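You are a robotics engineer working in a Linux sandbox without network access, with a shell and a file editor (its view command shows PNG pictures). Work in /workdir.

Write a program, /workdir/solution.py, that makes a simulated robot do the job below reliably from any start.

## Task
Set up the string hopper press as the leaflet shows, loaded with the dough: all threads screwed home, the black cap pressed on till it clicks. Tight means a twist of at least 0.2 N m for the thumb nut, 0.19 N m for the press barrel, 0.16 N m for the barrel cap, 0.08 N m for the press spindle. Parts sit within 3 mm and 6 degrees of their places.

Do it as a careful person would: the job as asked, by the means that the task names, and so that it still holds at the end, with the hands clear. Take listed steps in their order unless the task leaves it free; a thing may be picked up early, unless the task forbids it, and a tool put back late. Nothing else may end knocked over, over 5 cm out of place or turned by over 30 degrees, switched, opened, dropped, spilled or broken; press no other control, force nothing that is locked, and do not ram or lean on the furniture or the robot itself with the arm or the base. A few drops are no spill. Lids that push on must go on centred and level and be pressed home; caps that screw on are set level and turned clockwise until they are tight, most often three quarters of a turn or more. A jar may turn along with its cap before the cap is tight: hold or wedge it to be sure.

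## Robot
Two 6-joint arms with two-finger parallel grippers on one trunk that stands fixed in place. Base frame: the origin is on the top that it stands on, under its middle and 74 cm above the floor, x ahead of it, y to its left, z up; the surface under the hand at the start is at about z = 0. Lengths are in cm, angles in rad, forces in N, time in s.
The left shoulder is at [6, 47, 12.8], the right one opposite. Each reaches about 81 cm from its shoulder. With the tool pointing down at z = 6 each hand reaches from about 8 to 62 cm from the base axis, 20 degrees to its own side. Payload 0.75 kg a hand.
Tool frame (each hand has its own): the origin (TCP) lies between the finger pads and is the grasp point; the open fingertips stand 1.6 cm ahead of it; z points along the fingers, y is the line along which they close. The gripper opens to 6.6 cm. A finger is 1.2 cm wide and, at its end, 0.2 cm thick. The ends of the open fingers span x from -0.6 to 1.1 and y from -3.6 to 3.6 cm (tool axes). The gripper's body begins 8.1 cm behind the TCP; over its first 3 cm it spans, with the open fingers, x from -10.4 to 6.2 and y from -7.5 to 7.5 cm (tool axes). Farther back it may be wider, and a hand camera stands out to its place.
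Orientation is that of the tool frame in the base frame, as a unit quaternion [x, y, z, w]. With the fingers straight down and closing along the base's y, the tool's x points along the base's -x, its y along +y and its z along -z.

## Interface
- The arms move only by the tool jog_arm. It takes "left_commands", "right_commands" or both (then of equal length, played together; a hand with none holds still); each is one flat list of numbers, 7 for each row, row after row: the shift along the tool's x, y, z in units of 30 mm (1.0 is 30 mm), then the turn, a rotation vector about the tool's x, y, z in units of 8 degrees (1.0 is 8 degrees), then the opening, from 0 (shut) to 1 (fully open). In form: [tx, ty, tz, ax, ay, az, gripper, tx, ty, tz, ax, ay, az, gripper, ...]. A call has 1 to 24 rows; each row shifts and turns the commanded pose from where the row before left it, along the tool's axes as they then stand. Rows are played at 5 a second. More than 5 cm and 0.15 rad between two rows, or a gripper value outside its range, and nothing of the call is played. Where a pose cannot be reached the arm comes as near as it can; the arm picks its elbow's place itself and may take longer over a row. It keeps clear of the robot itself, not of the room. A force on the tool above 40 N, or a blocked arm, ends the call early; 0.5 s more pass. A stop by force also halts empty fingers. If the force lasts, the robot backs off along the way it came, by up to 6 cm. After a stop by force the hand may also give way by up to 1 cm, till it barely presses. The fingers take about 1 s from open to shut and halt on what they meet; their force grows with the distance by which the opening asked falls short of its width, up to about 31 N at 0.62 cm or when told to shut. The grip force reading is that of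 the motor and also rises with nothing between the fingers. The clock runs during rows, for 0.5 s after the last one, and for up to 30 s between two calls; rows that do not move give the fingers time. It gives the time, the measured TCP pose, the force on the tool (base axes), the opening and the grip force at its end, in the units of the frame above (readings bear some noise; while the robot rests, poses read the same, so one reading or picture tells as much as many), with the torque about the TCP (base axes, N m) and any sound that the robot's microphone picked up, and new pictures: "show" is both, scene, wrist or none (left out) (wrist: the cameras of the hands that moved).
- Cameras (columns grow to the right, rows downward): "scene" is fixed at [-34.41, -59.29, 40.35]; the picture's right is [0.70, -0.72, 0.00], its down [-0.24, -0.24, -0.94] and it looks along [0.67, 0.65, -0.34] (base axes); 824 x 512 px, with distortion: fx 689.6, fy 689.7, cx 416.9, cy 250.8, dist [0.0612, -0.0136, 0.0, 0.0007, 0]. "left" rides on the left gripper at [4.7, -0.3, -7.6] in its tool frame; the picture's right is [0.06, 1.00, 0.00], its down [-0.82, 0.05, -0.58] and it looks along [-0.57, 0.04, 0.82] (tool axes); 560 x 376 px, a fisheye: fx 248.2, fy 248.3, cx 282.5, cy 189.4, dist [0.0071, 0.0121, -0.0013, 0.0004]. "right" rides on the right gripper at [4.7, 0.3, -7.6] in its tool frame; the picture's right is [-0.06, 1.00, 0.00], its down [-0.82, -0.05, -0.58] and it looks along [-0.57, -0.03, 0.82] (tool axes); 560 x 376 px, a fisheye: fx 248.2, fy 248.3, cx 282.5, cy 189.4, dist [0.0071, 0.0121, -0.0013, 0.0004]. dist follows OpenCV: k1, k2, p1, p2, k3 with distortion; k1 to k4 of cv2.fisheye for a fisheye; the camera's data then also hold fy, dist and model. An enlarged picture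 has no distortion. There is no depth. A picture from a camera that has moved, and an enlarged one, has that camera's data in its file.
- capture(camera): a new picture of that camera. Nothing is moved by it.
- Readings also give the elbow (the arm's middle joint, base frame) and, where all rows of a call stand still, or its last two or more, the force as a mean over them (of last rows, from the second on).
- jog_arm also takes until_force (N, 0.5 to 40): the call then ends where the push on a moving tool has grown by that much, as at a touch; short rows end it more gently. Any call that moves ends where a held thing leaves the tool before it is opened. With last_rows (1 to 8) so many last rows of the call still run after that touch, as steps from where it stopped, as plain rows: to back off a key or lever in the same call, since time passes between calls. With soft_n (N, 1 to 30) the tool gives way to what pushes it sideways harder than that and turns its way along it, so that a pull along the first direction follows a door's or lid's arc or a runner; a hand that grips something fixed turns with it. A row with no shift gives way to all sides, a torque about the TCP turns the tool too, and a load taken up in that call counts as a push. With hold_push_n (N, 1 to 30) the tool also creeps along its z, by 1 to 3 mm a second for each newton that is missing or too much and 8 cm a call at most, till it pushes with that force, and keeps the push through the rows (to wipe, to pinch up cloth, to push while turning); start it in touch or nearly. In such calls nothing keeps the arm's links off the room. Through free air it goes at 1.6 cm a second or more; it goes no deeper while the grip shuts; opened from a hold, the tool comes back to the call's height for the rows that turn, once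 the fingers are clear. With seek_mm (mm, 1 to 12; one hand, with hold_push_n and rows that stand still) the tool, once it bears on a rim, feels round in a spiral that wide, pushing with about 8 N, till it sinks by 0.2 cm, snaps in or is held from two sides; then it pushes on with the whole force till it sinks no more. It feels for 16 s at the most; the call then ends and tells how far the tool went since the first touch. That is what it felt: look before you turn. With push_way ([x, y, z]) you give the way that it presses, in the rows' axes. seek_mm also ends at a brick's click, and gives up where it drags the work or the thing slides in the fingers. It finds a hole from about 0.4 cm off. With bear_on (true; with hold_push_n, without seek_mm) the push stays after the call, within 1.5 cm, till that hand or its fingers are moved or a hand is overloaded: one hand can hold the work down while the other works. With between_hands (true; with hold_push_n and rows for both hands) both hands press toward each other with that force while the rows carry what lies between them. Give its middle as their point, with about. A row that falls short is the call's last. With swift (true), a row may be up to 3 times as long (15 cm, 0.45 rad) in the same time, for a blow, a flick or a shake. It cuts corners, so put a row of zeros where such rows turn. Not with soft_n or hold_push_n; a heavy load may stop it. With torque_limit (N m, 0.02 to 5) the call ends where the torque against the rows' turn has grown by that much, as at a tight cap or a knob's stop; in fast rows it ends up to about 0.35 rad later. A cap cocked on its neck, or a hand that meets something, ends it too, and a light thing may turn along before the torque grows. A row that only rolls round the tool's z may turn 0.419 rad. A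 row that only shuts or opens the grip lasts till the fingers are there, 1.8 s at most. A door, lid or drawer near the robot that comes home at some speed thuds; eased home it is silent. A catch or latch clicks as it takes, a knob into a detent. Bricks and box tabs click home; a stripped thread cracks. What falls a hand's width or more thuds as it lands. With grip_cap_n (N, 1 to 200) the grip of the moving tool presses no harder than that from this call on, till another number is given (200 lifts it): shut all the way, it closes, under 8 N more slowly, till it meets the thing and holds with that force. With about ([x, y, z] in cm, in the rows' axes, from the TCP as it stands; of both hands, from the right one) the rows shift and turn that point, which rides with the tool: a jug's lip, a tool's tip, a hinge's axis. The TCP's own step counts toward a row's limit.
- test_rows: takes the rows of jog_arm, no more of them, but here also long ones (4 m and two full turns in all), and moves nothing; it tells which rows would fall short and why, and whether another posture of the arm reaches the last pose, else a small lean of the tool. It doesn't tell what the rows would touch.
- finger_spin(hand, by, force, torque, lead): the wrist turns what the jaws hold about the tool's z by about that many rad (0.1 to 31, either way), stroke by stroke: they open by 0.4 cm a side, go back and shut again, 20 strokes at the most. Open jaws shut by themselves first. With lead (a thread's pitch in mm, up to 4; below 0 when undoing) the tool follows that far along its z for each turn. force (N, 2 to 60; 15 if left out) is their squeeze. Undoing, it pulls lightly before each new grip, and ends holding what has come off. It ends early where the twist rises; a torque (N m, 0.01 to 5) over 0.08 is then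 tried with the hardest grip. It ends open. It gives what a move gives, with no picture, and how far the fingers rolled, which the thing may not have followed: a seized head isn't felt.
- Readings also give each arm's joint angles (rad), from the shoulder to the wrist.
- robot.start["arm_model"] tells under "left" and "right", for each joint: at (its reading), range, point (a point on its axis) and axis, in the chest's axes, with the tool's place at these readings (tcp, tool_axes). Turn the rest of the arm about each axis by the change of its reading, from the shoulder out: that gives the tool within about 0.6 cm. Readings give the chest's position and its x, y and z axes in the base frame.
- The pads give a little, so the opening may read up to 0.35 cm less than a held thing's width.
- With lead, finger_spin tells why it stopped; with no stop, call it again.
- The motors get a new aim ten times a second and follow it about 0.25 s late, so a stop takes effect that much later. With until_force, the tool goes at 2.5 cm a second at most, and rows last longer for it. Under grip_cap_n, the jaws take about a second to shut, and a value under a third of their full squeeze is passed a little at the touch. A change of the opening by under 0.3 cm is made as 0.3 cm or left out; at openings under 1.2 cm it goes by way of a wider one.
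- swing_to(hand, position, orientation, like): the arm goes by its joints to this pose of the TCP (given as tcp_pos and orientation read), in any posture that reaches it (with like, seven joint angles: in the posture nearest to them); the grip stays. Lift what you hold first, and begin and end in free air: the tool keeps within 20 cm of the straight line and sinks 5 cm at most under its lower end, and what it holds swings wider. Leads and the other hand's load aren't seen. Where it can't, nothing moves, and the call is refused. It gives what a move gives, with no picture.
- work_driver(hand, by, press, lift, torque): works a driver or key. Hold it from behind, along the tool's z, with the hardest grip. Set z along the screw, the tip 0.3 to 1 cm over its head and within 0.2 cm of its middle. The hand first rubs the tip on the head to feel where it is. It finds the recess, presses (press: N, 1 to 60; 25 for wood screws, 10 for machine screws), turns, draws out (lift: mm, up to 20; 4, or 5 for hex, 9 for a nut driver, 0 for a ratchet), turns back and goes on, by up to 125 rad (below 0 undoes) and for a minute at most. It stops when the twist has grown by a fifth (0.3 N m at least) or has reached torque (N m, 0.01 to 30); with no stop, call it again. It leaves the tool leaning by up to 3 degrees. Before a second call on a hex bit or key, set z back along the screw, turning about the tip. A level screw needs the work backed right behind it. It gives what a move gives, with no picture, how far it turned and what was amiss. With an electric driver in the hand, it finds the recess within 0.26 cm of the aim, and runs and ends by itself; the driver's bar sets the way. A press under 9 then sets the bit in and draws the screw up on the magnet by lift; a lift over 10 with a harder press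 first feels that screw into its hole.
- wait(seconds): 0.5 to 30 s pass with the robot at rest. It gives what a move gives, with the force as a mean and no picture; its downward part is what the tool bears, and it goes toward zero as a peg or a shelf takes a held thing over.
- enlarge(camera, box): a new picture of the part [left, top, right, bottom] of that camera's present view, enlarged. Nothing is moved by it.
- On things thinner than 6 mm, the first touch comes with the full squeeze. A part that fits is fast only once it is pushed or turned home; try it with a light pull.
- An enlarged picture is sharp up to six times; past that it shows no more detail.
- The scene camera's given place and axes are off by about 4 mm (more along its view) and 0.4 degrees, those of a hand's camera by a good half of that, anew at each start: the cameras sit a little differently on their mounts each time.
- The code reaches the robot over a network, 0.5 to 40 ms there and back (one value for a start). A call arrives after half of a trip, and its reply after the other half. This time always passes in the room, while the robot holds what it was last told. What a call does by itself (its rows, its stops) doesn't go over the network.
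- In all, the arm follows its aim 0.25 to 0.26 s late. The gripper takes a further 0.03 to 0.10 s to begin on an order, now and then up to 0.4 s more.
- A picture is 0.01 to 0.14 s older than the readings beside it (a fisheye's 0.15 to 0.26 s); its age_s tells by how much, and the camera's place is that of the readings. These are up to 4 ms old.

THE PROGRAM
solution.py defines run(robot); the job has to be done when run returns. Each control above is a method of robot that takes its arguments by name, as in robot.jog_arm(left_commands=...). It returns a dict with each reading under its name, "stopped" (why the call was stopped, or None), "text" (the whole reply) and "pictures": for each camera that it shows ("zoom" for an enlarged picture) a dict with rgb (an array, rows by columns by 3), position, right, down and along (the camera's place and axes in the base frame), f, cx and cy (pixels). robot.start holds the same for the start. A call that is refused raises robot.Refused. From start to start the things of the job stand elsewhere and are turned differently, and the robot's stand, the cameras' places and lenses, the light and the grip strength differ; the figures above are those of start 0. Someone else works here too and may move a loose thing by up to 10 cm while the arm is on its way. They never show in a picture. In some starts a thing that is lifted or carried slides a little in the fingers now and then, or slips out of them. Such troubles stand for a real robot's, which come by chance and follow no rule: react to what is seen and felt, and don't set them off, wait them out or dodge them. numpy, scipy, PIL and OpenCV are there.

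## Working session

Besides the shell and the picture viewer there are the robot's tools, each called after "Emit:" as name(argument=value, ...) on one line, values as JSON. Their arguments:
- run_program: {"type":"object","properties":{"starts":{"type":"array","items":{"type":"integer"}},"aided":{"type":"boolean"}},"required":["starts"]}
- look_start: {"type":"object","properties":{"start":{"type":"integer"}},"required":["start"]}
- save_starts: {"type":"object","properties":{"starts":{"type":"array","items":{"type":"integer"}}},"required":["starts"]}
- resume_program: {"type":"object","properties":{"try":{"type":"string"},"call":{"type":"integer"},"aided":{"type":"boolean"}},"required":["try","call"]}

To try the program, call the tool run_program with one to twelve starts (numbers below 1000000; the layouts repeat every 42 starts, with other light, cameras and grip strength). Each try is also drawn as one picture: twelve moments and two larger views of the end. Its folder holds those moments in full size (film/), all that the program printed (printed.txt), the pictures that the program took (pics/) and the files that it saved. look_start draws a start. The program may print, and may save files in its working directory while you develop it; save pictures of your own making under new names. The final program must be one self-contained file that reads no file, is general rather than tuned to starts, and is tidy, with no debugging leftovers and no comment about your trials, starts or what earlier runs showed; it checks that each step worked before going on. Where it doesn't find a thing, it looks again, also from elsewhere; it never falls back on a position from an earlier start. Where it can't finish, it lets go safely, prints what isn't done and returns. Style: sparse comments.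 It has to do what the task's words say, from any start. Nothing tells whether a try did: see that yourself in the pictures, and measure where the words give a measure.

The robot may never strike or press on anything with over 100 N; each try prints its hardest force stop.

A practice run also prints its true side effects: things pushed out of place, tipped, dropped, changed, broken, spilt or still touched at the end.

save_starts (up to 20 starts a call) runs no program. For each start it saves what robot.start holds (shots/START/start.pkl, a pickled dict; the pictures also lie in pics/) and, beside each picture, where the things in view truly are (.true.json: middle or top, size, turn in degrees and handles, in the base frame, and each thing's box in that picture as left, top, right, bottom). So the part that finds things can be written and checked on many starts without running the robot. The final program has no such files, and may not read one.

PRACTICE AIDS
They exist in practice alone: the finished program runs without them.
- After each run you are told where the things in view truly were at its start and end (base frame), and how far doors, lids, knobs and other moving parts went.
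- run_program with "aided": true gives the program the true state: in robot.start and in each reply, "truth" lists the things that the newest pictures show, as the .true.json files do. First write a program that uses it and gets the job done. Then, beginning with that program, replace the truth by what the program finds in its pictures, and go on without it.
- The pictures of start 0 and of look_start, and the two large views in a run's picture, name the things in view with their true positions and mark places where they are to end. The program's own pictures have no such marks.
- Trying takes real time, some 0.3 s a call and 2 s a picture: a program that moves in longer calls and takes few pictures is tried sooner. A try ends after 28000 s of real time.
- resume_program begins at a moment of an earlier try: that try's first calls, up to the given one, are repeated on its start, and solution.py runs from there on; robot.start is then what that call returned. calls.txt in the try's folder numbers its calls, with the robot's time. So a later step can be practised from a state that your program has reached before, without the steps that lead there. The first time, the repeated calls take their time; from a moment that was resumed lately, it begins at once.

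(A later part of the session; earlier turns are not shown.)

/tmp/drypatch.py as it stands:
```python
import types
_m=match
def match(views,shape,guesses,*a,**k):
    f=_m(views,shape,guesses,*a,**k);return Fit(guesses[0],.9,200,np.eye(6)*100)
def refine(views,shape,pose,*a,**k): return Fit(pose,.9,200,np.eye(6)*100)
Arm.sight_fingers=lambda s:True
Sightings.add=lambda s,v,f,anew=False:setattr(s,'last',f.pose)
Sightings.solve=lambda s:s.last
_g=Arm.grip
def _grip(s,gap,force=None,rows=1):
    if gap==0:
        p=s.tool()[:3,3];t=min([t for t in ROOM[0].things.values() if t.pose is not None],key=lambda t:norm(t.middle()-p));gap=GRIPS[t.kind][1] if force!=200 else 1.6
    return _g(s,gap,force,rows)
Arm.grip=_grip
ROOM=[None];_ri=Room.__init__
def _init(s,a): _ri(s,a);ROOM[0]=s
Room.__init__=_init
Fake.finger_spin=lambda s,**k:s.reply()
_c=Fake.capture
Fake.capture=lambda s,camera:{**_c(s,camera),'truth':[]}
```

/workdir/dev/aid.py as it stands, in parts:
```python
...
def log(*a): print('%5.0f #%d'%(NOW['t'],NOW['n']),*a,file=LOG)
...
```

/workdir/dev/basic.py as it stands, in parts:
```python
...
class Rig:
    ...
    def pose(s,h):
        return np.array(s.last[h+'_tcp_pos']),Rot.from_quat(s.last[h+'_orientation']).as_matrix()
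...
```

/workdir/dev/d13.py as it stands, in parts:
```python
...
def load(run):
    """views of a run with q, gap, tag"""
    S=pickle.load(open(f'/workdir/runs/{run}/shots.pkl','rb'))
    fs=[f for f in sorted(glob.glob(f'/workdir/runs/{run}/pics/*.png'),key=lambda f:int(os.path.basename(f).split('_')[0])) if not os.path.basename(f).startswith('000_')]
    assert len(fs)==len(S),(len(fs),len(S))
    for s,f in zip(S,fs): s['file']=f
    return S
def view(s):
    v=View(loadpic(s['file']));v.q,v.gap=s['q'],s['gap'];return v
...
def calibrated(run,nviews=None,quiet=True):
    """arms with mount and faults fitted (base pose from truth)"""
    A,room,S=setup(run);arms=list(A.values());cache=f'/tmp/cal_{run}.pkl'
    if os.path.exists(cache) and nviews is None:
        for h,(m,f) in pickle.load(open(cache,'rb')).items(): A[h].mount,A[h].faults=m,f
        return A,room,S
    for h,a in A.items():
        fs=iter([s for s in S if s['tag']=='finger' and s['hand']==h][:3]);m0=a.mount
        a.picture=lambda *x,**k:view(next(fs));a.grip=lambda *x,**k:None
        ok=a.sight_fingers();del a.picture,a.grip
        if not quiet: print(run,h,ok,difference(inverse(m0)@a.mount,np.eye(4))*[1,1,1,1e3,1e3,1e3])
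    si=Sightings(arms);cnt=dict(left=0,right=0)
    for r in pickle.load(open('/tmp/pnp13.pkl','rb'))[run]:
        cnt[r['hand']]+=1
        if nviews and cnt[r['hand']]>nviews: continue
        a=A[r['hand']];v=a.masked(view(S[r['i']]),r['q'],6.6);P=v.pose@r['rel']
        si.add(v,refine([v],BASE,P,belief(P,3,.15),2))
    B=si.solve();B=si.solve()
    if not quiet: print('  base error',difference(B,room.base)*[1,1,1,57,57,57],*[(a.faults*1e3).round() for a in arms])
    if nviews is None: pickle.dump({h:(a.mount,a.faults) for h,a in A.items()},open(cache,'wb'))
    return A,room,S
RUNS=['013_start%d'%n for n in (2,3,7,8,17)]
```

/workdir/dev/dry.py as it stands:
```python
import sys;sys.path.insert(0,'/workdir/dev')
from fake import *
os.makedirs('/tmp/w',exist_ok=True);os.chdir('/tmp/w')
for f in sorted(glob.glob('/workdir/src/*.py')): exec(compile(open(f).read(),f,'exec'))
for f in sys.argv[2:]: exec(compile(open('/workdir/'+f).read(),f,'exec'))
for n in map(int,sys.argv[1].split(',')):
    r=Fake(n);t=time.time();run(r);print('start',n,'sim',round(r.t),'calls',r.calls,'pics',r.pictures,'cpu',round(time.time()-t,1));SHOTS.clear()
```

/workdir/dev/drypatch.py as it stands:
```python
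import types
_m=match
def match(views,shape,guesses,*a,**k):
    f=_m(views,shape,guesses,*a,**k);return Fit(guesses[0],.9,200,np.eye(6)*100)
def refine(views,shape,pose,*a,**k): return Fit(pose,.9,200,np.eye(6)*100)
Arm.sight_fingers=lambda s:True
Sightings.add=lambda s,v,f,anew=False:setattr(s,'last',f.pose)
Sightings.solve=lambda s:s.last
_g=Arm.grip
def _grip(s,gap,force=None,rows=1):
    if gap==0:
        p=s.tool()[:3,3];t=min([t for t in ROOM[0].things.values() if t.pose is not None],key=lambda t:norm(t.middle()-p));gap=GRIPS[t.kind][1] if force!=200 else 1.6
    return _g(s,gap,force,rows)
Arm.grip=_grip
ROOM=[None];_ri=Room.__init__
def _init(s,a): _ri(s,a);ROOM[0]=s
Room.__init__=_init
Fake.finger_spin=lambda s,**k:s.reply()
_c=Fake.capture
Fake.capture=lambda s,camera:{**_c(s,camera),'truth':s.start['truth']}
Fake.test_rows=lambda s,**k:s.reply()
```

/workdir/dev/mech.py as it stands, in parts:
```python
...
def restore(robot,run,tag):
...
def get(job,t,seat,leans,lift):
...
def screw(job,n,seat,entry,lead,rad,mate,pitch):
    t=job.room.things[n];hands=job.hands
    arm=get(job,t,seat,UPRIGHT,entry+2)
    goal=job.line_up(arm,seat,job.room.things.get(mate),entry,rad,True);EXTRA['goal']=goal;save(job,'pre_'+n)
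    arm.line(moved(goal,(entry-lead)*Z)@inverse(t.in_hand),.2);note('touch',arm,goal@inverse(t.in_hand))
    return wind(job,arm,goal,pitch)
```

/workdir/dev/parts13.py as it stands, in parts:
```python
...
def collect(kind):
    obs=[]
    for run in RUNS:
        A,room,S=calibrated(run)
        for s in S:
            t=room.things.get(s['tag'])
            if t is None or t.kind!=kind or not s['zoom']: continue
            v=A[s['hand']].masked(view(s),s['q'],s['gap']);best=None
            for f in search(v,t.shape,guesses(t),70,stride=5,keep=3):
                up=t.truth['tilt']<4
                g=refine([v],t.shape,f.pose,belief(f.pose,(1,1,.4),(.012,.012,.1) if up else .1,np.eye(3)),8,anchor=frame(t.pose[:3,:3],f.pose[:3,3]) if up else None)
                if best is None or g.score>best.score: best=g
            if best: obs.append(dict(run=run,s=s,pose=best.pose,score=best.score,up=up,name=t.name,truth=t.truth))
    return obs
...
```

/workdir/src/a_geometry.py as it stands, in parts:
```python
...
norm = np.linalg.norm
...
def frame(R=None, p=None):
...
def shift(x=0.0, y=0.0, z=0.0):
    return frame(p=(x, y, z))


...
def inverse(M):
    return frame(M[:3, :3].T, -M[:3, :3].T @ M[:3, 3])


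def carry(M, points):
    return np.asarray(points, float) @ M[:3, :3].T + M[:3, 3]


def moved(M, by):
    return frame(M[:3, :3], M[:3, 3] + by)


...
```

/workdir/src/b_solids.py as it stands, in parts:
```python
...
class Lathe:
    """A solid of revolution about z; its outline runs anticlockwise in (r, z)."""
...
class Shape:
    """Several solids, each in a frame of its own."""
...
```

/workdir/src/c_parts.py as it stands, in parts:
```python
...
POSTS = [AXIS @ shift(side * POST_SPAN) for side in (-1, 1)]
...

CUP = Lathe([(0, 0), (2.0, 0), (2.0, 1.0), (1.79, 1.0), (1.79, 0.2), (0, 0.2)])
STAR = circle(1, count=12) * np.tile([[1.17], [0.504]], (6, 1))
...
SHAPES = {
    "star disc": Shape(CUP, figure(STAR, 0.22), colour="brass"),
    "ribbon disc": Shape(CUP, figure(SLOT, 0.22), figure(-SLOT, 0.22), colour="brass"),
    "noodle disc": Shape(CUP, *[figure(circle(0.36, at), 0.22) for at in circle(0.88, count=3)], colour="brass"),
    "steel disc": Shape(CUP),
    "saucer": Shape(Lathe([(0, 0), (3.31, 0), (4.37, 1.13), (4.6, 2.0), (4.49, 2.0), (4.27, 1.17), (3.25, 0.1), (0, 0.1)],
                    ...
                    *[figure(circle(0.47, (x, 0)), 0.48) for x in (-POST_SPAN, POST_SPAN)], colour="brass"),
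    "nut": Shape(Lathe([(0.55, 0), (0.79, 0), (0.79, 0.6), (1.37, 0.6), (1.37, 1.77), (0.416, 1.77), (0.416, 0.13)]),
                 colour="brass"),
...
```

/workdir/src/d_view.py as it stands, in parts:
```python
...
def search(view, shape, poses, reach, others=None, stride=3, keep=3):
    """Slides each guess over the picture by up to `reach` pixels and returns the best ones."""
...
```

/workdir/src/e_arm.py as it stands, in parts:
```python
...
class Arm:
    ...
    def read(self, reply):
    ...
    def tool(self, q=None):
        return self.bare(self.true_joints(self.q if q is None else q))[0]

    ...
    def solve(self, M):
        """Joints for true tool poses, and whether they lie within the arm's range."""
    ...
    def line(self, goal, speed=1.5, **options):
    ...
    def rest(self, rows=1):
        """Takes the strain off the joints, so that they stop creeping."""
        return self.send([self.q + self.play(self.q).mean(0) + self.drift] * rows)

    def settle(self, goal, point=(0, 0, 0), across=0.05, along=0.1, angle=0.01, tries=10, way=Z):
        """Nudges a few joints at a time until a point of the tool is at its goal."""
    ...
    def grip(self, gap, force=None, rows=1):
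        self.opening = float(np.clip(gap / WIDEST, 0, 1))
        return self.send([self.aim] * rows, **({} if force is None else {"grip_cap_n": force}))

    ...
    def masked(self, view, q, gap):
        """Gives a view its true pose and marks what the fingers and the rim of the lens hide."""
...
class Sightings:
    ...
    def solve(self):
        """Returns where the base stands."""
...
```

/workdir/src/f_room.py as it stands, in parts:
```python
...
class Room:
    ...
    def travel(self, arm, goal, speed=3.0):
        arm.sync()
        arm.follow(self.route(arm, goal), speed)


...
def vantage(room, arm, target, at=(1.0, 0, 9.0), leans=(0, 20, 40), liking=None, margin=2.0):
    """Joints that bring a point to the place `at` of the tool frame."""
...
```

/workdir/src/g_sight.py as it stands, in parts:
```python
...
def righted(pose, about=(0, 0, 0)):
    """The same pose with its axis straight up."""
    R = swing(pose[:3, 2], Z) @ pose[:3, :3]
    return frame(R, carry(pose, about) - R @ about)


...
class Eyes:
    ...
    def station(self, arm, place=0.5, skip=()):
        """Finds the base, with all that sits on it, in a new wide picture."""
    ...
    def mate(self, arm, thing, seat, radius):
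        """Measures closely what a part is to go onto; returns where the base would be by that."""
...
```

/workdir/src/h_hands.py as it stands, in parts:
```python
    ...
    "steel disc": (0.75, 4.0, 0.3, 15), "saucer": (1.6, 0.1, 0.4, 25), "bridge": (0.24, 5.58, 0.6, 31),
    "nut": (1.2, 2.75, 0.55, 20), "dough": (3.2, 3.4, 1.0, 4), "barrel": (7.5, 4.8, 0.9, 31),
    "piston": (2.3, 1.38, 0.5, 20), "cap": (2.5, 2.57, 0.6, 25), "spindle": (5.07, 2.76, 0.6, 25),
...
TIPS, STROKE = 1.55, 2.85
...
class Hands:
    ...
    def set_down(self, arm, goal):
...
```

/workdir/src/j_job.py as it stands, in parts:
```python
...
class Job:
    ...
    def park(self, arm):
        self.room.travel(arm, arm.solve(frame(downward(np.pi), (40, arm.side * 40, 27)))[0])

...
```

```bash
cd /workdir; cut -c1-170 runs/019_start2/log.txt | sed 's/  */ /g'
```

```text
 452 #335 station l score 0.47 n 369 moved [ 0.11 -0.17 0.06] [ 0.1 -0.1 -0. ]
 452 #336 mate l score 0.70 n 125 moved [0.06 0.06 0.07] [ 0. 0.1 -0.3]
 452 #337 held thumb nut l score 0.41 n 160 moved [ 0.02 0. -0.04] [-0.4 1.4 -0. ]
 461 #345 touch l off [-0.05 -0.25 1.01] [-0.4 0.1 -0. ] gap 2.69 sq 17.2 F [-0.5 -1.4 3.3]
 464 #347 !! jog_arm stopped in row 6 (left hand): the torque grew by the amount asked; the commanded pose is now the measured one ['stopped in row 6 (left hand): the 
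 464 #347 stroke True xyz [17.91 12.46 10.72] q5 -0.969 lead 0.000 T -0.05 gap 1.99 sq 17 [ 1. -2. 1.]
 464 #347 height 0.7197321978617186
 464 #347 SAVED stiff_thumb nut
 466 #349 tighten 0 xyz [17.91 12.47 10.73] q5 -0.962 lead 0.018 T 0.09 gap 1.97 sq 23 [-1. 0. 2.]
 467 #350 tighten 1 xyz [17.93 12.48 10.73] q5 -0.937 lead 0.018 T 0.07 gap 1.97 sq 23 [-0. 2. 3.]
 467 #351 tighten 2 xyz [17.93 12.52 10.72] q5 -0.911 lead 0.017 T 0.11 gap 1.97 sq 22 [-1. 2. 3.]
 468 #352 tighten 3 xyz [17.96 12.54 10.72] q5 -0.885 lead 0.016 T 0.11 gap 1.97 sq 22 [-1. 6. -0.]
 469 #353 tighten 4 xyz [17.96 12.57 10.73] q5 -0.853 lead 0.009 T 0.11 gap 1.97 sq 22 [-2. 6. 5.]
 470 #354 tighten 5 xyz [17.95 12.6 10.73] q5 -0.833 lead 0.014 T 0.15 gap 1.97 sq 21 [-2. 6. 0.]
 470 #355 tighten 6 xyz [17.95 12.62 10.73] q5 -0.805 lead 0.011 T 0.12 gap 1.95 sq 22 [-1. 4. 1.]
 471 #356 tighten 7 xyz [17.98 12.66 10.73] q5 -0.778 lead 0.009 T 0.13 gap 1.95 sq 22 [-0. 4. 5.]
 472 #357 tighten 8 xyz [17.98 12.67 10.73] q5 -0.756 lead 0.012 T 0.11 gap 1.95 sq 22 [0. 5. 2.]
 472 #358 tighten 9 xyz [17.99 12.69 10.73] q5 -0.733 lead 0.014 T 0.22 gap 1.95 sq 22 [-1. 4. 7.]
 473 #359 tighten 10 xyz [17.99 12.72 10.75] q5 -0.712 lead 0.018 T 0.18 gap 1.95 sq 22 [0. 1. 7.]
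 474 #360 tighten 11 xyz [18.01 12.76 10.73] q5 -0.684 lead 0.015 T 0.20 gap 1.95 sq 21 [-1. 8. 8.]
 474 #361 tighten 12 xyz [18.03 12.78 10.73] q5 -0.665 lead 0.021 T 0.20 gap 1.95 sq 21 [-0. 6. 8.]
 475 #362 tighten 13 xyz [18.03 12.78 10.73] q5 -0.639 lead 0.020 T 0.20 gap 1.95 sq 22 [0. 8. 8.]
 481 #368 station l score 0.43 n 661 moved [ 0.4 -0.52 -0.05] [-0.1 0.4 -2.1]
 481 #369 check thumb nut l score 0.34 n 226 moved [0.01 0.02 0.32] [0.3 1. 0. ]
 481 #369 truth thumb nut [19.3, 12.2, 9.1] local [-7.16 3.23 9.16] yaw -102.0 tilt 0 [8.2, 10.0]
 481 #369 truth thumb nut [36.5, 25.1, 1.8] local [-16.09 22.77 1.82] yaw 102.0 tilt 0 [0.9, 2.7]
 481 #369 truth press base [18.4, 4.6, 4.5] local [0.06 0.71 4.55] yaw -78.0 tilt 0 [0.0, 9.0]
 485 #370 SAVED thumb nut
```

```bash
cd /workdir && sed -i 's/"nut": (1.2, 2.75, 0.55, 20)/"nut": (1.2, 2.75, 0.95, 20)/' src/h_hands.py && cat > dev/m_nut.py <<'E'
@guard
def run(robot):
    job=restore(robot,'016_start2','pre_thumb_nut');room=job.room;hands=job.hands;arm=job.arms[0];t=arm.load
    hands.set_down(arm,shift(33,30,.9));job.park(arm)
    a=job.arms[0];top=POSTS[1]@shift(z=9);a.grip(3)
    q=vantage(room,a,(room.base@top)[:3,3],(0,0,3.0),(0,),None,1.0);R=a.tool(q)[:3,:3]
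    room.travel(a,a.solve(frame(R,(room.base@top)[:3,3]+4*Z-3.5*R[:,0]))[0]);a.rest();job.eyes.station(a);P=(job.eyes.mate(a,None,top,4)@top)[:3,3]
    a.grip(1.8);a.line(frame(R,P+3*Z))
    for d in (.3,1.3):
        for x in (-1.3,-1.0,-.7,-.4,0,.6,1.0,1.3,1.6):
            G=frame(R,P+(TIPS-d)*Z-x*R[:,0]);a.line(G,.5);a.settle(G,(0,0,1),.06,.08,.03,5);a.rest();m=carry(inverse(a.tool()),P)
            a.grip(0,3,2);log('probe',m,'gap %.2f'%a.gap,carry(inverse(a.tool()),P));a.grip(1.8)
    a.line(moved(a.tool(),4*Z))
    screw(job,'thumb nut',POSTS[0]@shift(z=7.48),1.52,.7,.8,None,.125)
E
python dev/dry.py 2 dev/aid.py dev/drypatch.py dev/mech.py dev/m_nut.py; tail -2 /tmp/w/log.txt; python build.py dev/aid.py dev/mech.py dev/m_nut.py
```

```text
start 2 sim 311 calls 292 pics 34 cpu 1.4
  307 #622    truth press base [41.2, 7.4, 4.5] local [ 3.89 23.78  4.5 ] yaw -91.0 tilt 0 [0.0, 9.0]
  311 #623 SAVED thumb nut
1802 lines
```

Emit:
resume_program(try="016_start2", call=331, aided=true)

```text
start 2: the program ran to its end; ended at 794 s after 309 calls; force stops 0; side effects: none; picture: runs/020_start2/film.png
truly, at the start (base frame, cm): press base middle [41.2, 7.4, 4.5], turned -91.0 degrees; steel saucer middle [34.5, 42.0, 1.9], turned -90.0 degrees; press bridge middle [46.0, 37.5, 2.6], turned -90.0 degrees; steel disc middle [22.8, -9.7, 1.5], turned 123.0 degrees; star disc middle [22.2, 44.4, 1.5], turned 77.0 degrees; ribbon disc middle [23.1, 23.0, 1.5], turned 124.0 degrees; noodle disc middle [3.9, 22.0, 0.6], turned 108.0 degrees; dough roll middle [22.9, -18.5, 3.3], turned 5.0 degrees; press piston middle [21.7, -30.8, 2.3], turned 57.0 degrees; hand wheel middle [34.0, -11.7, 1.7], turned -11.0 degrees; thumb nut middle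 [38.9, 30.8, 1.8], turned -117.0 degrees; thumb nut middle [36.5, 25.1, 1.8], turned 102.0 degrees; press barrel middle [44.4, -11.4, 3.6], turned -127.0 degrees; barrel cap middle [30.2, -27.3, 2.6], turned -70.0 degrees; press spindle middle [32.8, -45.7, 1.3], turned -76.0 degrees; wheel cap middle [40.8, -31.6, 1.7], turned -73.0 degrees
truly, at the end (base frame, cm): press base middle [17.9, 5.1, 4.5], turned -76.0 degrees; steel saucer middle [20.2, 5.6, 3.2], turned -45.0 degrees; press bridge middle [20.2, 5.6, 7.7], turned 104.0 degrees; steel disc middle [22.8, -9.7, 1.5], turned 123.0 degrees; star disc middle [10.3, 9.9, 2.8], turned -16.0 degrees; ribbon disc middle [12.0, 3.5, 2.8], turned 105.0 degrees; noodle disc middle [13.4, -2.9, 2.8], turned 161.0 degrees; dough roll middle [22.9, -18.5, 3.3], turned 5.0 degrees; press piston middle [21.7, -30.8, 2.3], turned 57.0 degrees; hand wheel middle [34.0, -11.7, 1.7], turned -11.0 degrees; thumb nut middle [18.5, 12.7, 8.4], turned -52.0 degrees; thumb nut middle [36.5, 25.1, 1.8], turned 102.0 degrees; press barrel middle [44.4, -11.4, 3.6], turned -127.0 degrees; barrel cap middle [30.2, -27.3, 2.6], turned -70.0 degrees; press spindle middle [32.8, -45.7, 1.3], turned -76.0 degrees; wheel cap middle [40.8, -31.6, 1.7], turned -73.0 degrees
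```

```bash
cd /workdir; cut -c1-150 runs/020_start2/log.txt | sed 's/  */ /g'
```

```text
 449 #334 held thumb nut l score 0.37 n 204 moved [-0.01 0.01 0.01] [-0.6 1. -0.1]
 460 #344 sink l off [ 0.02 -0.16 0.06] [-0.6 -0.4 -0. ] gap 2.71 sq 17.8 F [-1.5 -0.4 12.3] 0.3
 474 #352 station l score 0.44 n 260 moved [ 0.03 -0.02 -0.05] [ 0.2 0.7 -0.3]
 474 #353 mate l score 0.65 n 99 moved [0.16 0.07 0.06] [-0. 0.1 0.1]
 482 #359 probe [-1.31 -0. 1.34] gap 0.00 [-1.21 0.01 1.49]
 491 #368 probe [-1.09 -0.09 1.17] gap 0.00 [-1.06 -0.08 1.21]
 500 #377 probe [-0.71 -0.1 1.28] gap 0.00 [-0.6 -0.09 1.31]
 505 #381 probe [-0.31 0.04 1.39] gap 0.69 [-0.31 0.06 1.39]
 513 #390 probe [0.16 0.02 1.6 ] gap 0.00 [0.19 0.02 1.62]
 521 #398 probe [0.65 0. 1.23] gap 0.76 [0.69 0.05 1.22]
 529 #406 probe [ 1.03 -0.02 1.25] gap 0.71 [1.07 0.02 1.26]
 538 #415 probe [1.43 0.05 1.44] gap 0.00 [1.4 0.04 1.43]
 543 #420 probe [ 1.62 -0.04 1.21] gap 0.04 [ 1.62 -0.05 1.2 ]
 554 #429 probe [-1.03 0.03 0.5 ] gap 0.00 [-1.03 -0.01 0.49]
 563 #438 probe [-1.04 -0.03 0.26] gap 0.00 [-0.96 -0.04 0.23]
 572 #447 probe [-0.7 0.03 0.22] gap 0.00 [-0.84 0.03 0.22]
 578 #453 probe [-0.33 -0. 0.19] gap 0.55 [-0.54 0.1 0.1 ]
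 585 #459 probe [ 0. -0.02 0.28] gap 0.71 [0.07 0.07 0.26]
 592 #466 probe [0.58 0.07 0.22] gap 0.76 [0.58 0.11 0.23]
 597 #471 probe [1. 0.06 0.22] gap 0.73 [0.92 0.08 0.24]
 603 #476 probe [1.3 0.01 0.33] gap 0.53 [1.36 0.08 0.35]
 612 #485 probe [ 1.52 -0.02 0.18] gap 0.00 [1.61 0.08 0.17]
 615 #487 ===== thumb nut
 620 #491 thumb nut l score 0.43 n 222 moved [-0.13 -0.04 0.28] [-0. -0. 0.]
 633 #503 grip l off [-0.23 0.03 -0.21] [ 0.1 0. -0.1] gap 2.65 sq 17.9 F [ 2.05 -0.43 0.19]
 635 #506 held thumb nut l score 0.36 n 155 moved [-0. 0.01 0.15] [-0.4 1. -0. ]
 640 #509 station l score 0.51 n 340 moved [ 0.11 -0.26 0.12] [ 0.1 -0.6 -0.2]
 640 #510 mate l score 0.70 n 124 moved [0.02 0.13 0.04] [-0. 0.1 0. ]
 640 #511 held thumb nut l score 0.43 n 141 moved [-0.03 0. 0.04] [-0.5 -0.4 0. ]
 652 #523 SAVED pre_thumb nut
 654 #524 touch l off [0.01 0.02 0.77] [0. 0.2 0.2] gap 2.65 sq 17.8 F [ 1.6 -2.6 11. ]
 658 #526 stroke False xyz [18.3 12.85 9.8 ] q5 0.166 lead 0.022 T 0.10 gap 2.65 sq 18 [-2. 10. 4.]
 662 #528 stroke False xyz [18.45 12.59 9.67] q5 2.834 lead 0.025 T 0.01 gap 2.65 sq 18 [ 4. -5. 4.]
 667 #533 regrip l score 0.31 n 407 moved [ 0.03 -0.1 0.44] [0. 0. 0.]
 672 #539 centred l off [-0.02 -0. 0.01] [ 0.2 -0.2 0.1] gap 4.05 sq 0.1 F [ 0.3 -1.6 0.3]
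 675 #541 truth [18.5, 12.7, 9.0] 26.0 0 [8.1, 9.9]
 678 #543 stroke False xyz [18.35 12.7 9.97] q5 -0.003 lead 0.015 T 0.05 gap 2.67 sq 18 [ 0. -1. 9.]
 682 #545 stroke False xyz [18.4 12.67 9.94] q5 2.840 lead 0.024 T 0.03 gap 2.67 sq 17 [ 1. -1. 10.]
 687 #550 regrip l score 0.33 n 397 moved [-0.05 0.01 0.06] [0. 0. 0.]
 687 #550 centred l off [-0.01 -0.01 -0.12] [ 0.2 -0.2 0. ] gap 4.05 sq 0.0 F [-0.1 0. -1.2]
 689 #552 truth [18.5, 12.7, 8.9] 57.0 0 [8.0, 9.8]
 693 #554 stroke False xyz [18.36 12.71 9.8 ] q5 -0.009 lead 0.022 T 0.05 gap 2.69 sq 18 [ 1. -1. 9.]
 696 #556 stroke False xyz [18.36 12.67 9.73] q5 2.843 lead 0.016 T -0.00 gap 2.69 sq 18 [ 2. -3. 7.]
 701 #561 regrip l score 0.34 n 394 moved [0.04 0. 0.03] [0. 0. 0.]
 707 #567 centred l off [-0.02 -0.05 -0.07] [ 0.1 -0.3 -0.1] gap 4.09 sq 0.2 F [ 2.5 -5.6 -1.5]
 709 #569 truth [18.5, 12.7, 8.8] 90.0 0 [7.9, 9.7]
 714 #571 stroke False xyz [18.36 12.74 9.68] q5 -0.010 lead 0.023 T 0.04 gap 2.71 sq 18 [-2. 7. 5.]
 717 #573 stroke False xyz [18.42 12.64 9.59] q5 2.847 lead 0.016 T 0.05 gap 2.71 sq 18 [ 1. -4. 9.]
 722 #578 regrip l score 0.33 n 394 moved [-0.02 0. 0.08] [0. 0. 0.]
 724 #580 centred l off [ 0.01 0.01 -0.07] [ 0. -0.3 0.2] gap 4.01 sq 0.1 F [ 2. -5.7 -3.4]
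 726 #582 truth [18.5, 12.7, 8.7] 123.0 0 [7.8, 9.6]
 730 #584 stroke False xyz [18.36 12.68 9.6 ] q5 -0.016 lead 0.024 T 0.09 gap 2.73 sq 18 [ 2. -2. 6.]
 734 #586 stroke False xyz [18.35 12.69 9.5 ] q5 2.838 lead 0.020 T 0.05 gap 2.73 sq 18 [1. 0. 8.]
 739 #591 regrip l score 0.25 n 397 moved [0.02 0.04 0.06] [ 0. -0. 0.]
 744 #597 centred l off [-0.04 0.01 -0.03] [-0.1 -0.3 0. ] gap 4.01 sq 0.2 F [ 0.6 -3. -0.4]
 746 #599 truth [18.5, 12.7, 8.6] 156.0 0 [7.7, 9.5]
 751 #601 stroke False xyz [18.39 12.64 9.5 ] q5 -0.021 lead 0.029 T 0.07 gap 2.73 sq 18 [ 2. -1. 5.]
 755 #603 stroke False xyz [18.3 12.74 9.37] q5 2.833 lead 0.026 T 0.13 gap 2.73 sq 18 [-2. 4. 8.]
 760 #608 regrip l score 0.30 n 395 moved [0.01 0.05 0.14] [-0. 0. -0.]
 762 #610 centred l off [-0.03 0. 0.05] [-0.2 -0.1 -0.1] gap 4.03 sq 0.1 F [ 1.6 -5.3 -2.9]
 764 #612 truth [18.5, 12.7, 8.5] -168.0 0 [7.6, 9.4]
 768 #614 stroke False xyz [18.34 12.71 9.47] q5 -0.002 lead 0.016 T 0.03 gap 2.71 sq 18 [-1. 2. 7.]
 771 #616 !! jog_arm stopped in row 7 (left hand): the torque grew by the amount asked; the commanded pose is now the measured one ['stopped in row
 771 #616 stroke True xyz [18.47 12.75 9.35] q5 1.478 lead 0.000 T -0.20 gap 2.67 sq 17 [ 1. -2. 1.]
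 771 #616 height -0.0345561094389355
 771 #616 SAVED stiff_thumb nut
 772 #618 tighten 0 xyz [18.44 12.74 9.35] q5 1.473 lead 0.030 T 0.08 gap 2.65 sq 23 [ 1. -3. 1.]
 773 #619 tighten 1 xyz [18.46 12.73 9.35] q5 1.492 lead 0.036 T 0.16 gap 2.65 sq 22 [ 1. -2. 0.]
 774 #620 tighten 2 xyz [18.46 12.73 9.35] q5 1.518 lead 0.035 T 0.22 gap 2.65 sq 22 [ 0. -1. -0.]
 775 #621 tighten 3 xyz [18.45 12.75 9.38] q5 1.541 lead 0.037 T 0.24 gap 2.65 sq 23 [ 1. -0. -0.]
 775 #622 tighten 4 xyz [18.45 12.74 9.38] q5 1.562 lead 0.041 T 0.33 gap 2.65 sq 22 [-0. 1. -0.]
 776 #623 tighten 5 xyz [18.45 12.73 9.35] q5 1.583 lead 0.045 T 0.32 gap 2.65 sq 23 [1. 2. 1.]
 777 #624 tighten 6 xyz [18.45 12.74 9.38] q5 1.611 lead 0.042 T 0.31 gap 2.65 sq 22 [ 1. -1. 0.]
 778 #625 tighten 7 xyz [18.48 12.75 9.38] q5 1.635 lead 0.043 T 0.28 gap 2.67 sq 23 [0. 1. 1.]
 778 #626 tighten 8 xyz [18.49 12.75 9.38] q5 1.660 lead 0.043 T 0.33 gap 2.67 sq 23 [1. 1. 0.]
 779 #627 tighten 9 xyz [18.52 12.76 9.35] q5 1.682 lead 0.046 T 0.30 gap 2.67 sq 23 [ 2. -0. -0.]
 780 #628 tighten 10 xyz [18.55 12.76 9.35] q5 1.721 lead 0.032 T 0.18 gap 2.69 sq 23 [ 0. -0. 0.]
 780 #629 tighten 11 xyz [18.57 12.77 9.35] q5 1.737 lead 0.041 T 0.31 gap 2.69 sq 23 [ 3. -2. 1.]
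 781 #630 tighten 12 xyz [18.61 12.76 9.38] q5 1.765 lead 0.038 T 0.29 gap 2.69 sq 24 [ 3. -3. 2.]
 782 #631 tighten 13 xyz [18.63 12.77 9.37] q5 1.787 lead 0.041 T 0.26 gap 2.69 sq 23 [ 1. 1. -1.]
 787 #637 station l score 0.45 n 551 moved [ 0.04 -0.01 0.01] [ 0. -0.1 0.1]
 787 #638 check thumb nut l score 0.38 n 198 moved [-0.1 -0.05 0.32] [-0.1 -0.3 0. ]
 787 #638 truth thumb nut [18.5, 12.7, 8.4] local [-7.29 3.06 8.36] yaw -52.0 tilt 0 [7.5, 9.3]
 787 #638 truth thumb nut [36.5, 25.1, 1.8] local [-14.9 23.49 1.58] yaw 102.0 tilt 0 [0.9, 2.7]
 787 #638 truth press base [17.9, 5.1, 4.5] local [-0.07 0.58 4.47] yaw -76.0 tilt 0 [0.0, 9.0]
 794 #640 SAVED thumb nut
```

```bash
cd /workdir
rm -f /tmp/cal_013*; sed -i 's/A\[h\].mount,A\[h\].faults=m,f/A[h].bracket,A[h].faults=m,f/; s/{h:(a.mount,a.faults)/{h:(a.bracket,a.faults)/' dev/d13.py; cat > dev/bias.py <<'E'
from d13 import *
O=pickle.load(open('/tmp/parts13.pkl','rb'));CAL={r:calibrated(r,quiet=False) for r in RUNS};V={}
def bias(kind,shape=None):
    shape=shape or SHAPES[kind];out=[]
    for o in O[kind]:
        if not o['up'] or o['score']<.3: continue
        s=o['s'];v=V.get(s['file']) or V.setdefault(s['file'],CAL[o['run']][0][s['hand']].masked(view(s),s['q'],s['gap']))
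        P=righted(o['pose']);P[2,3]=o['truth']['foot_top_z'][0]
        f=match([v],shape,[P],.6,(.005,.005,.1));e=v.pose[:3,3]-P[:3,3]
        if e[2]/norm(e)>.8: out.append((f.pose[2,3]-P[2,3],f.score))
    return np.array(out)
if __name__=='__main__':
    for k in SHAPES:
        b=bias(k)
        if len(b): print('%-12s n %d bias %.2f sd %.2f score %.2f'%(k,len(b),np.median(b[:,0]),b[:,0].std(),b[:,1].mean()))
    for r in (1.37,1.40,1.43):
        b=bias('nut',Shape(Lathe([(0.55, 0), (0.79, 0), (0.79, 0.6), (r, 0.6), (r, 1.8), (0.416, 1.8), (0.416, 0.13)]),colour='brass'));print(r,np.median(b[:,0]),b[:,0].std(),b[:,1].mean())
E
cd dev; python bias.py | cut -c1-200
```

```text
013_start2 left True [-0.06 -0.08 -0.22  0.59  2.02  0.65]
013_start2 right True [-0.09  0.21 -0.23 -1.98 -1.92  2.52]
  base error [-0.5   0.58  0.    0.    0.    1.31] [ 10.   1.  -0.  14.  26. -62.   3.   2.  -7.   2.   6.   4.  -1.  -1.  -3.  -0.] [ 24.   4. -11. -18. -35. -36.   4.  -1.  -3.  -3.  -4.   7.  -7.  
013_start3 left True [0.47 0.11 0.07 2.24 3.89 1.62]
013_start3 right True [ 0.24  0.16 -0.26 -0.32 -3.66 -1.8 ]
  base error [ 0.41 -0.32  0.    0.    0.    0.06] [  7.   5. -10.  -0.   6. -91.  13.  -3. -10.  -0.  10.   5.  12.   1.  -1.  -0.] [-30.   5. -19.  74.  26. -14.  -1.  -2.  -4.   0.  -5.   7.  19.  
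013_start7 left True [-0.04  0.04  0.31 -2.59  2.26 -0.94]
013_start7 right True [ 0.21  0.19 -0.32  0.8   0.48  0.54]
  base error [ 0.11  0.68  0.    0.    0.   -0.11] [-14.  12.  -7.  48.  -0.  14.  -8.   1.  -8.  -3.  -5.   3.  10.  -2.  -2.   0.] [ -8.   6.  -6.  22.  -3. -17.  -3.  -3.  -6.   0.  -6.   8.   2.  
013_start8 left True [-0.06  0.1  -0.44 -2.11  3.69 -2.44]
013_start8 right True [-0.02  0.19  0.41  0.19 -6.84  1.61]
  base error [-0.57 -0.08  0.    0.    0.    0.46] [ 10.   0.  -3. -24.  12.  32.   3.  -2.  -4.  -1.   7.   5.  34.  -1.  -3.   0.] [ 11.   1.   3. -20. -13.  37.  -5.  -5.  -2.  -2.  -2.   4.  -6.  
013_start17 left True [-0.05  0.29 -0.22  1.21  4.92  0.6 ]
013_start17 right True [ 0.06  0.27  0.35 -2.38 -3.37  0.5 ]
  base error [ 0.38 -0.11  0.    0.    0.    0.17] [ -5.  -5.   8.  28. -11.  26.   1.  -4.  -4.  -5.  -6.   4.  14.  -1.  -0.   0.] [-36.  -5.   8. 113. -25.  10.   4.  -1.  -7.  -1.   3.  15. -27.  Traceback (most recent call last):
  File "/workdir/dev/bias.py", line 14, in <module>
    b=bias(k)
  File "/workdir/dev/bias.py", line 5, in bias
    for o in O[kind]:
             ~^^^^^^
KeyError: 'star disc'
```

```bash
cd /workdir/dev; python - <<'E'
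p='parts13.py';s=open(p).read()
s=s.replace("for f in search(","for f,_ in search(")
open(p,'w').write(s)
E
python parts13.py >/dev/null; sed -i 's/calibrated(r,quiet=False)/calibrated(r)/' bias.py; python bias.py
```

```text
star disc    n 10 bias 0.20 sd 0.12 score 0.77
ribbon disc  n 10 bias 0.20 sd 0.13 score 0.81
noodle disc  n 12 bias 0.14 sd 0.15 score 0.77
steel disc   n 9 bias 0.28 sd 0.07 score 0.74
saucer       n 8 bias 0.19 sd 0.16 score 0.74
bridge       n 10 bias 0.04 sd 0.08 score 0.65
nut          n 22 bias 0.25 sd 0.24 score 0.41
dough        n 6 bias 0.24 sd 0.12 score 0.88
barrel       n 8 bias 0.02 sd 0.11 score 0.74
piston       n 4 bias 0.31 sd 0.09 score 0.79
cap          n 11 bias 0.29 sd 0.13 score 0.73
wheel        n 9 bias 0.02 sd 0.08 score 0.70
black cap    n 11 bias 0.07 sd 0.13 score 0.77
1.37 0.21175575108318034 0.24158133987195266 0.40627617809717226
1.4 0.03477753583234172 0.2233427546973164 0.3983574246124832
1.43 -0.20882015064767062 0.20460687768365377 0.37789678771288226
```

```bash
cd /workdir; python - <<'E'
p='src/c_parts.py';s=open(p).read()
s=s.replace("CUP = Lathe([(0, 0), (2.0, 0), (2.0, 1.0), (1.79, 1.0), (1.79, 0.2), (0, 0.2)])","CUP = Lathe([(0, 0), (1.92, 0), (2.0, 0.08), (2.0, 1.08), (1.79, 1.08), (1.79, 0.28), (0, 0.28)], faint=[1])")
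s=s.replace("0.22)","0.3)").replace("(1.37, 0.6), (1.37, 1.77), (0.416, 1.77)","(1.4, 0.6), (1.4, 1.8), (0.416, 1.8)")
open(p,'w').write(s)
E
cd dev; cat > /tmp/t.py <<'E'
import sys;sys.path.insert(0,'/workdir/dev')
from bias import *
R=[]
for kind in SHAPES:
    for o in O[kind]:
        if not o['up'] or o['score']<.3: continue
        s=o['s'];a=CAL[o['run']][0][s['hand']];v=a.masked(view(s),s['q'],s['gap'])
        P=righted(o['pose']);P[2,3]=o['truth']['foot_top_z'][0]
        f=match([v],SHAPES[kind],[P],.6,(.005,.005,.1));e=v.pose[:3,3]-P[:3,3]
        if e[2]/norm(e)>.8: R.append((kind,o['run'][9:]+s['hand'][0],norm((P[:3,3]-a.shoulder)[:2]),f.pose[2,3]-P[2,3]))
K=sorted({r[0] for r in R});H=sorted({r[1] for r in R})
A=np.array([[r[0]==k for k in K]+[r[1]==h for h in H]+[(r[2]-48)/10] for r in R],float);y=np.array([r[3] for r in R])
lam=np.r_[np.full(len(K),.3),np.full(len(H),1.),0];x=np.linalg.solve(A.T@A+np.diag(lam),A.T@y)
print({k:round(v,2) for k,v in zip(K,x)});print(x[len(K):],(A@x-y).std())
E
python /tmp/t.py | sed 's/np.float64//g'
```

```text
{'barrel': (0.09), 'black cap': (0.02), 'bridge': (-0.02), 'cap': (0.26), 'dough': (0.04), 'noodle disc': (0.02), 'nut': (-0.07), 'piston': (0.17), 'ribbon disc': (-0.0), 'saucer': (0.05), 'star disc': (-0.0), 'steel disc': (0.07), 'wheel': (-0.04)}
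[-0.02 -0.06  0.    0.12  0.21  0.13 -0.14 -0.07  0.03 -0.02 -0.06] 0.08666613088336012
```

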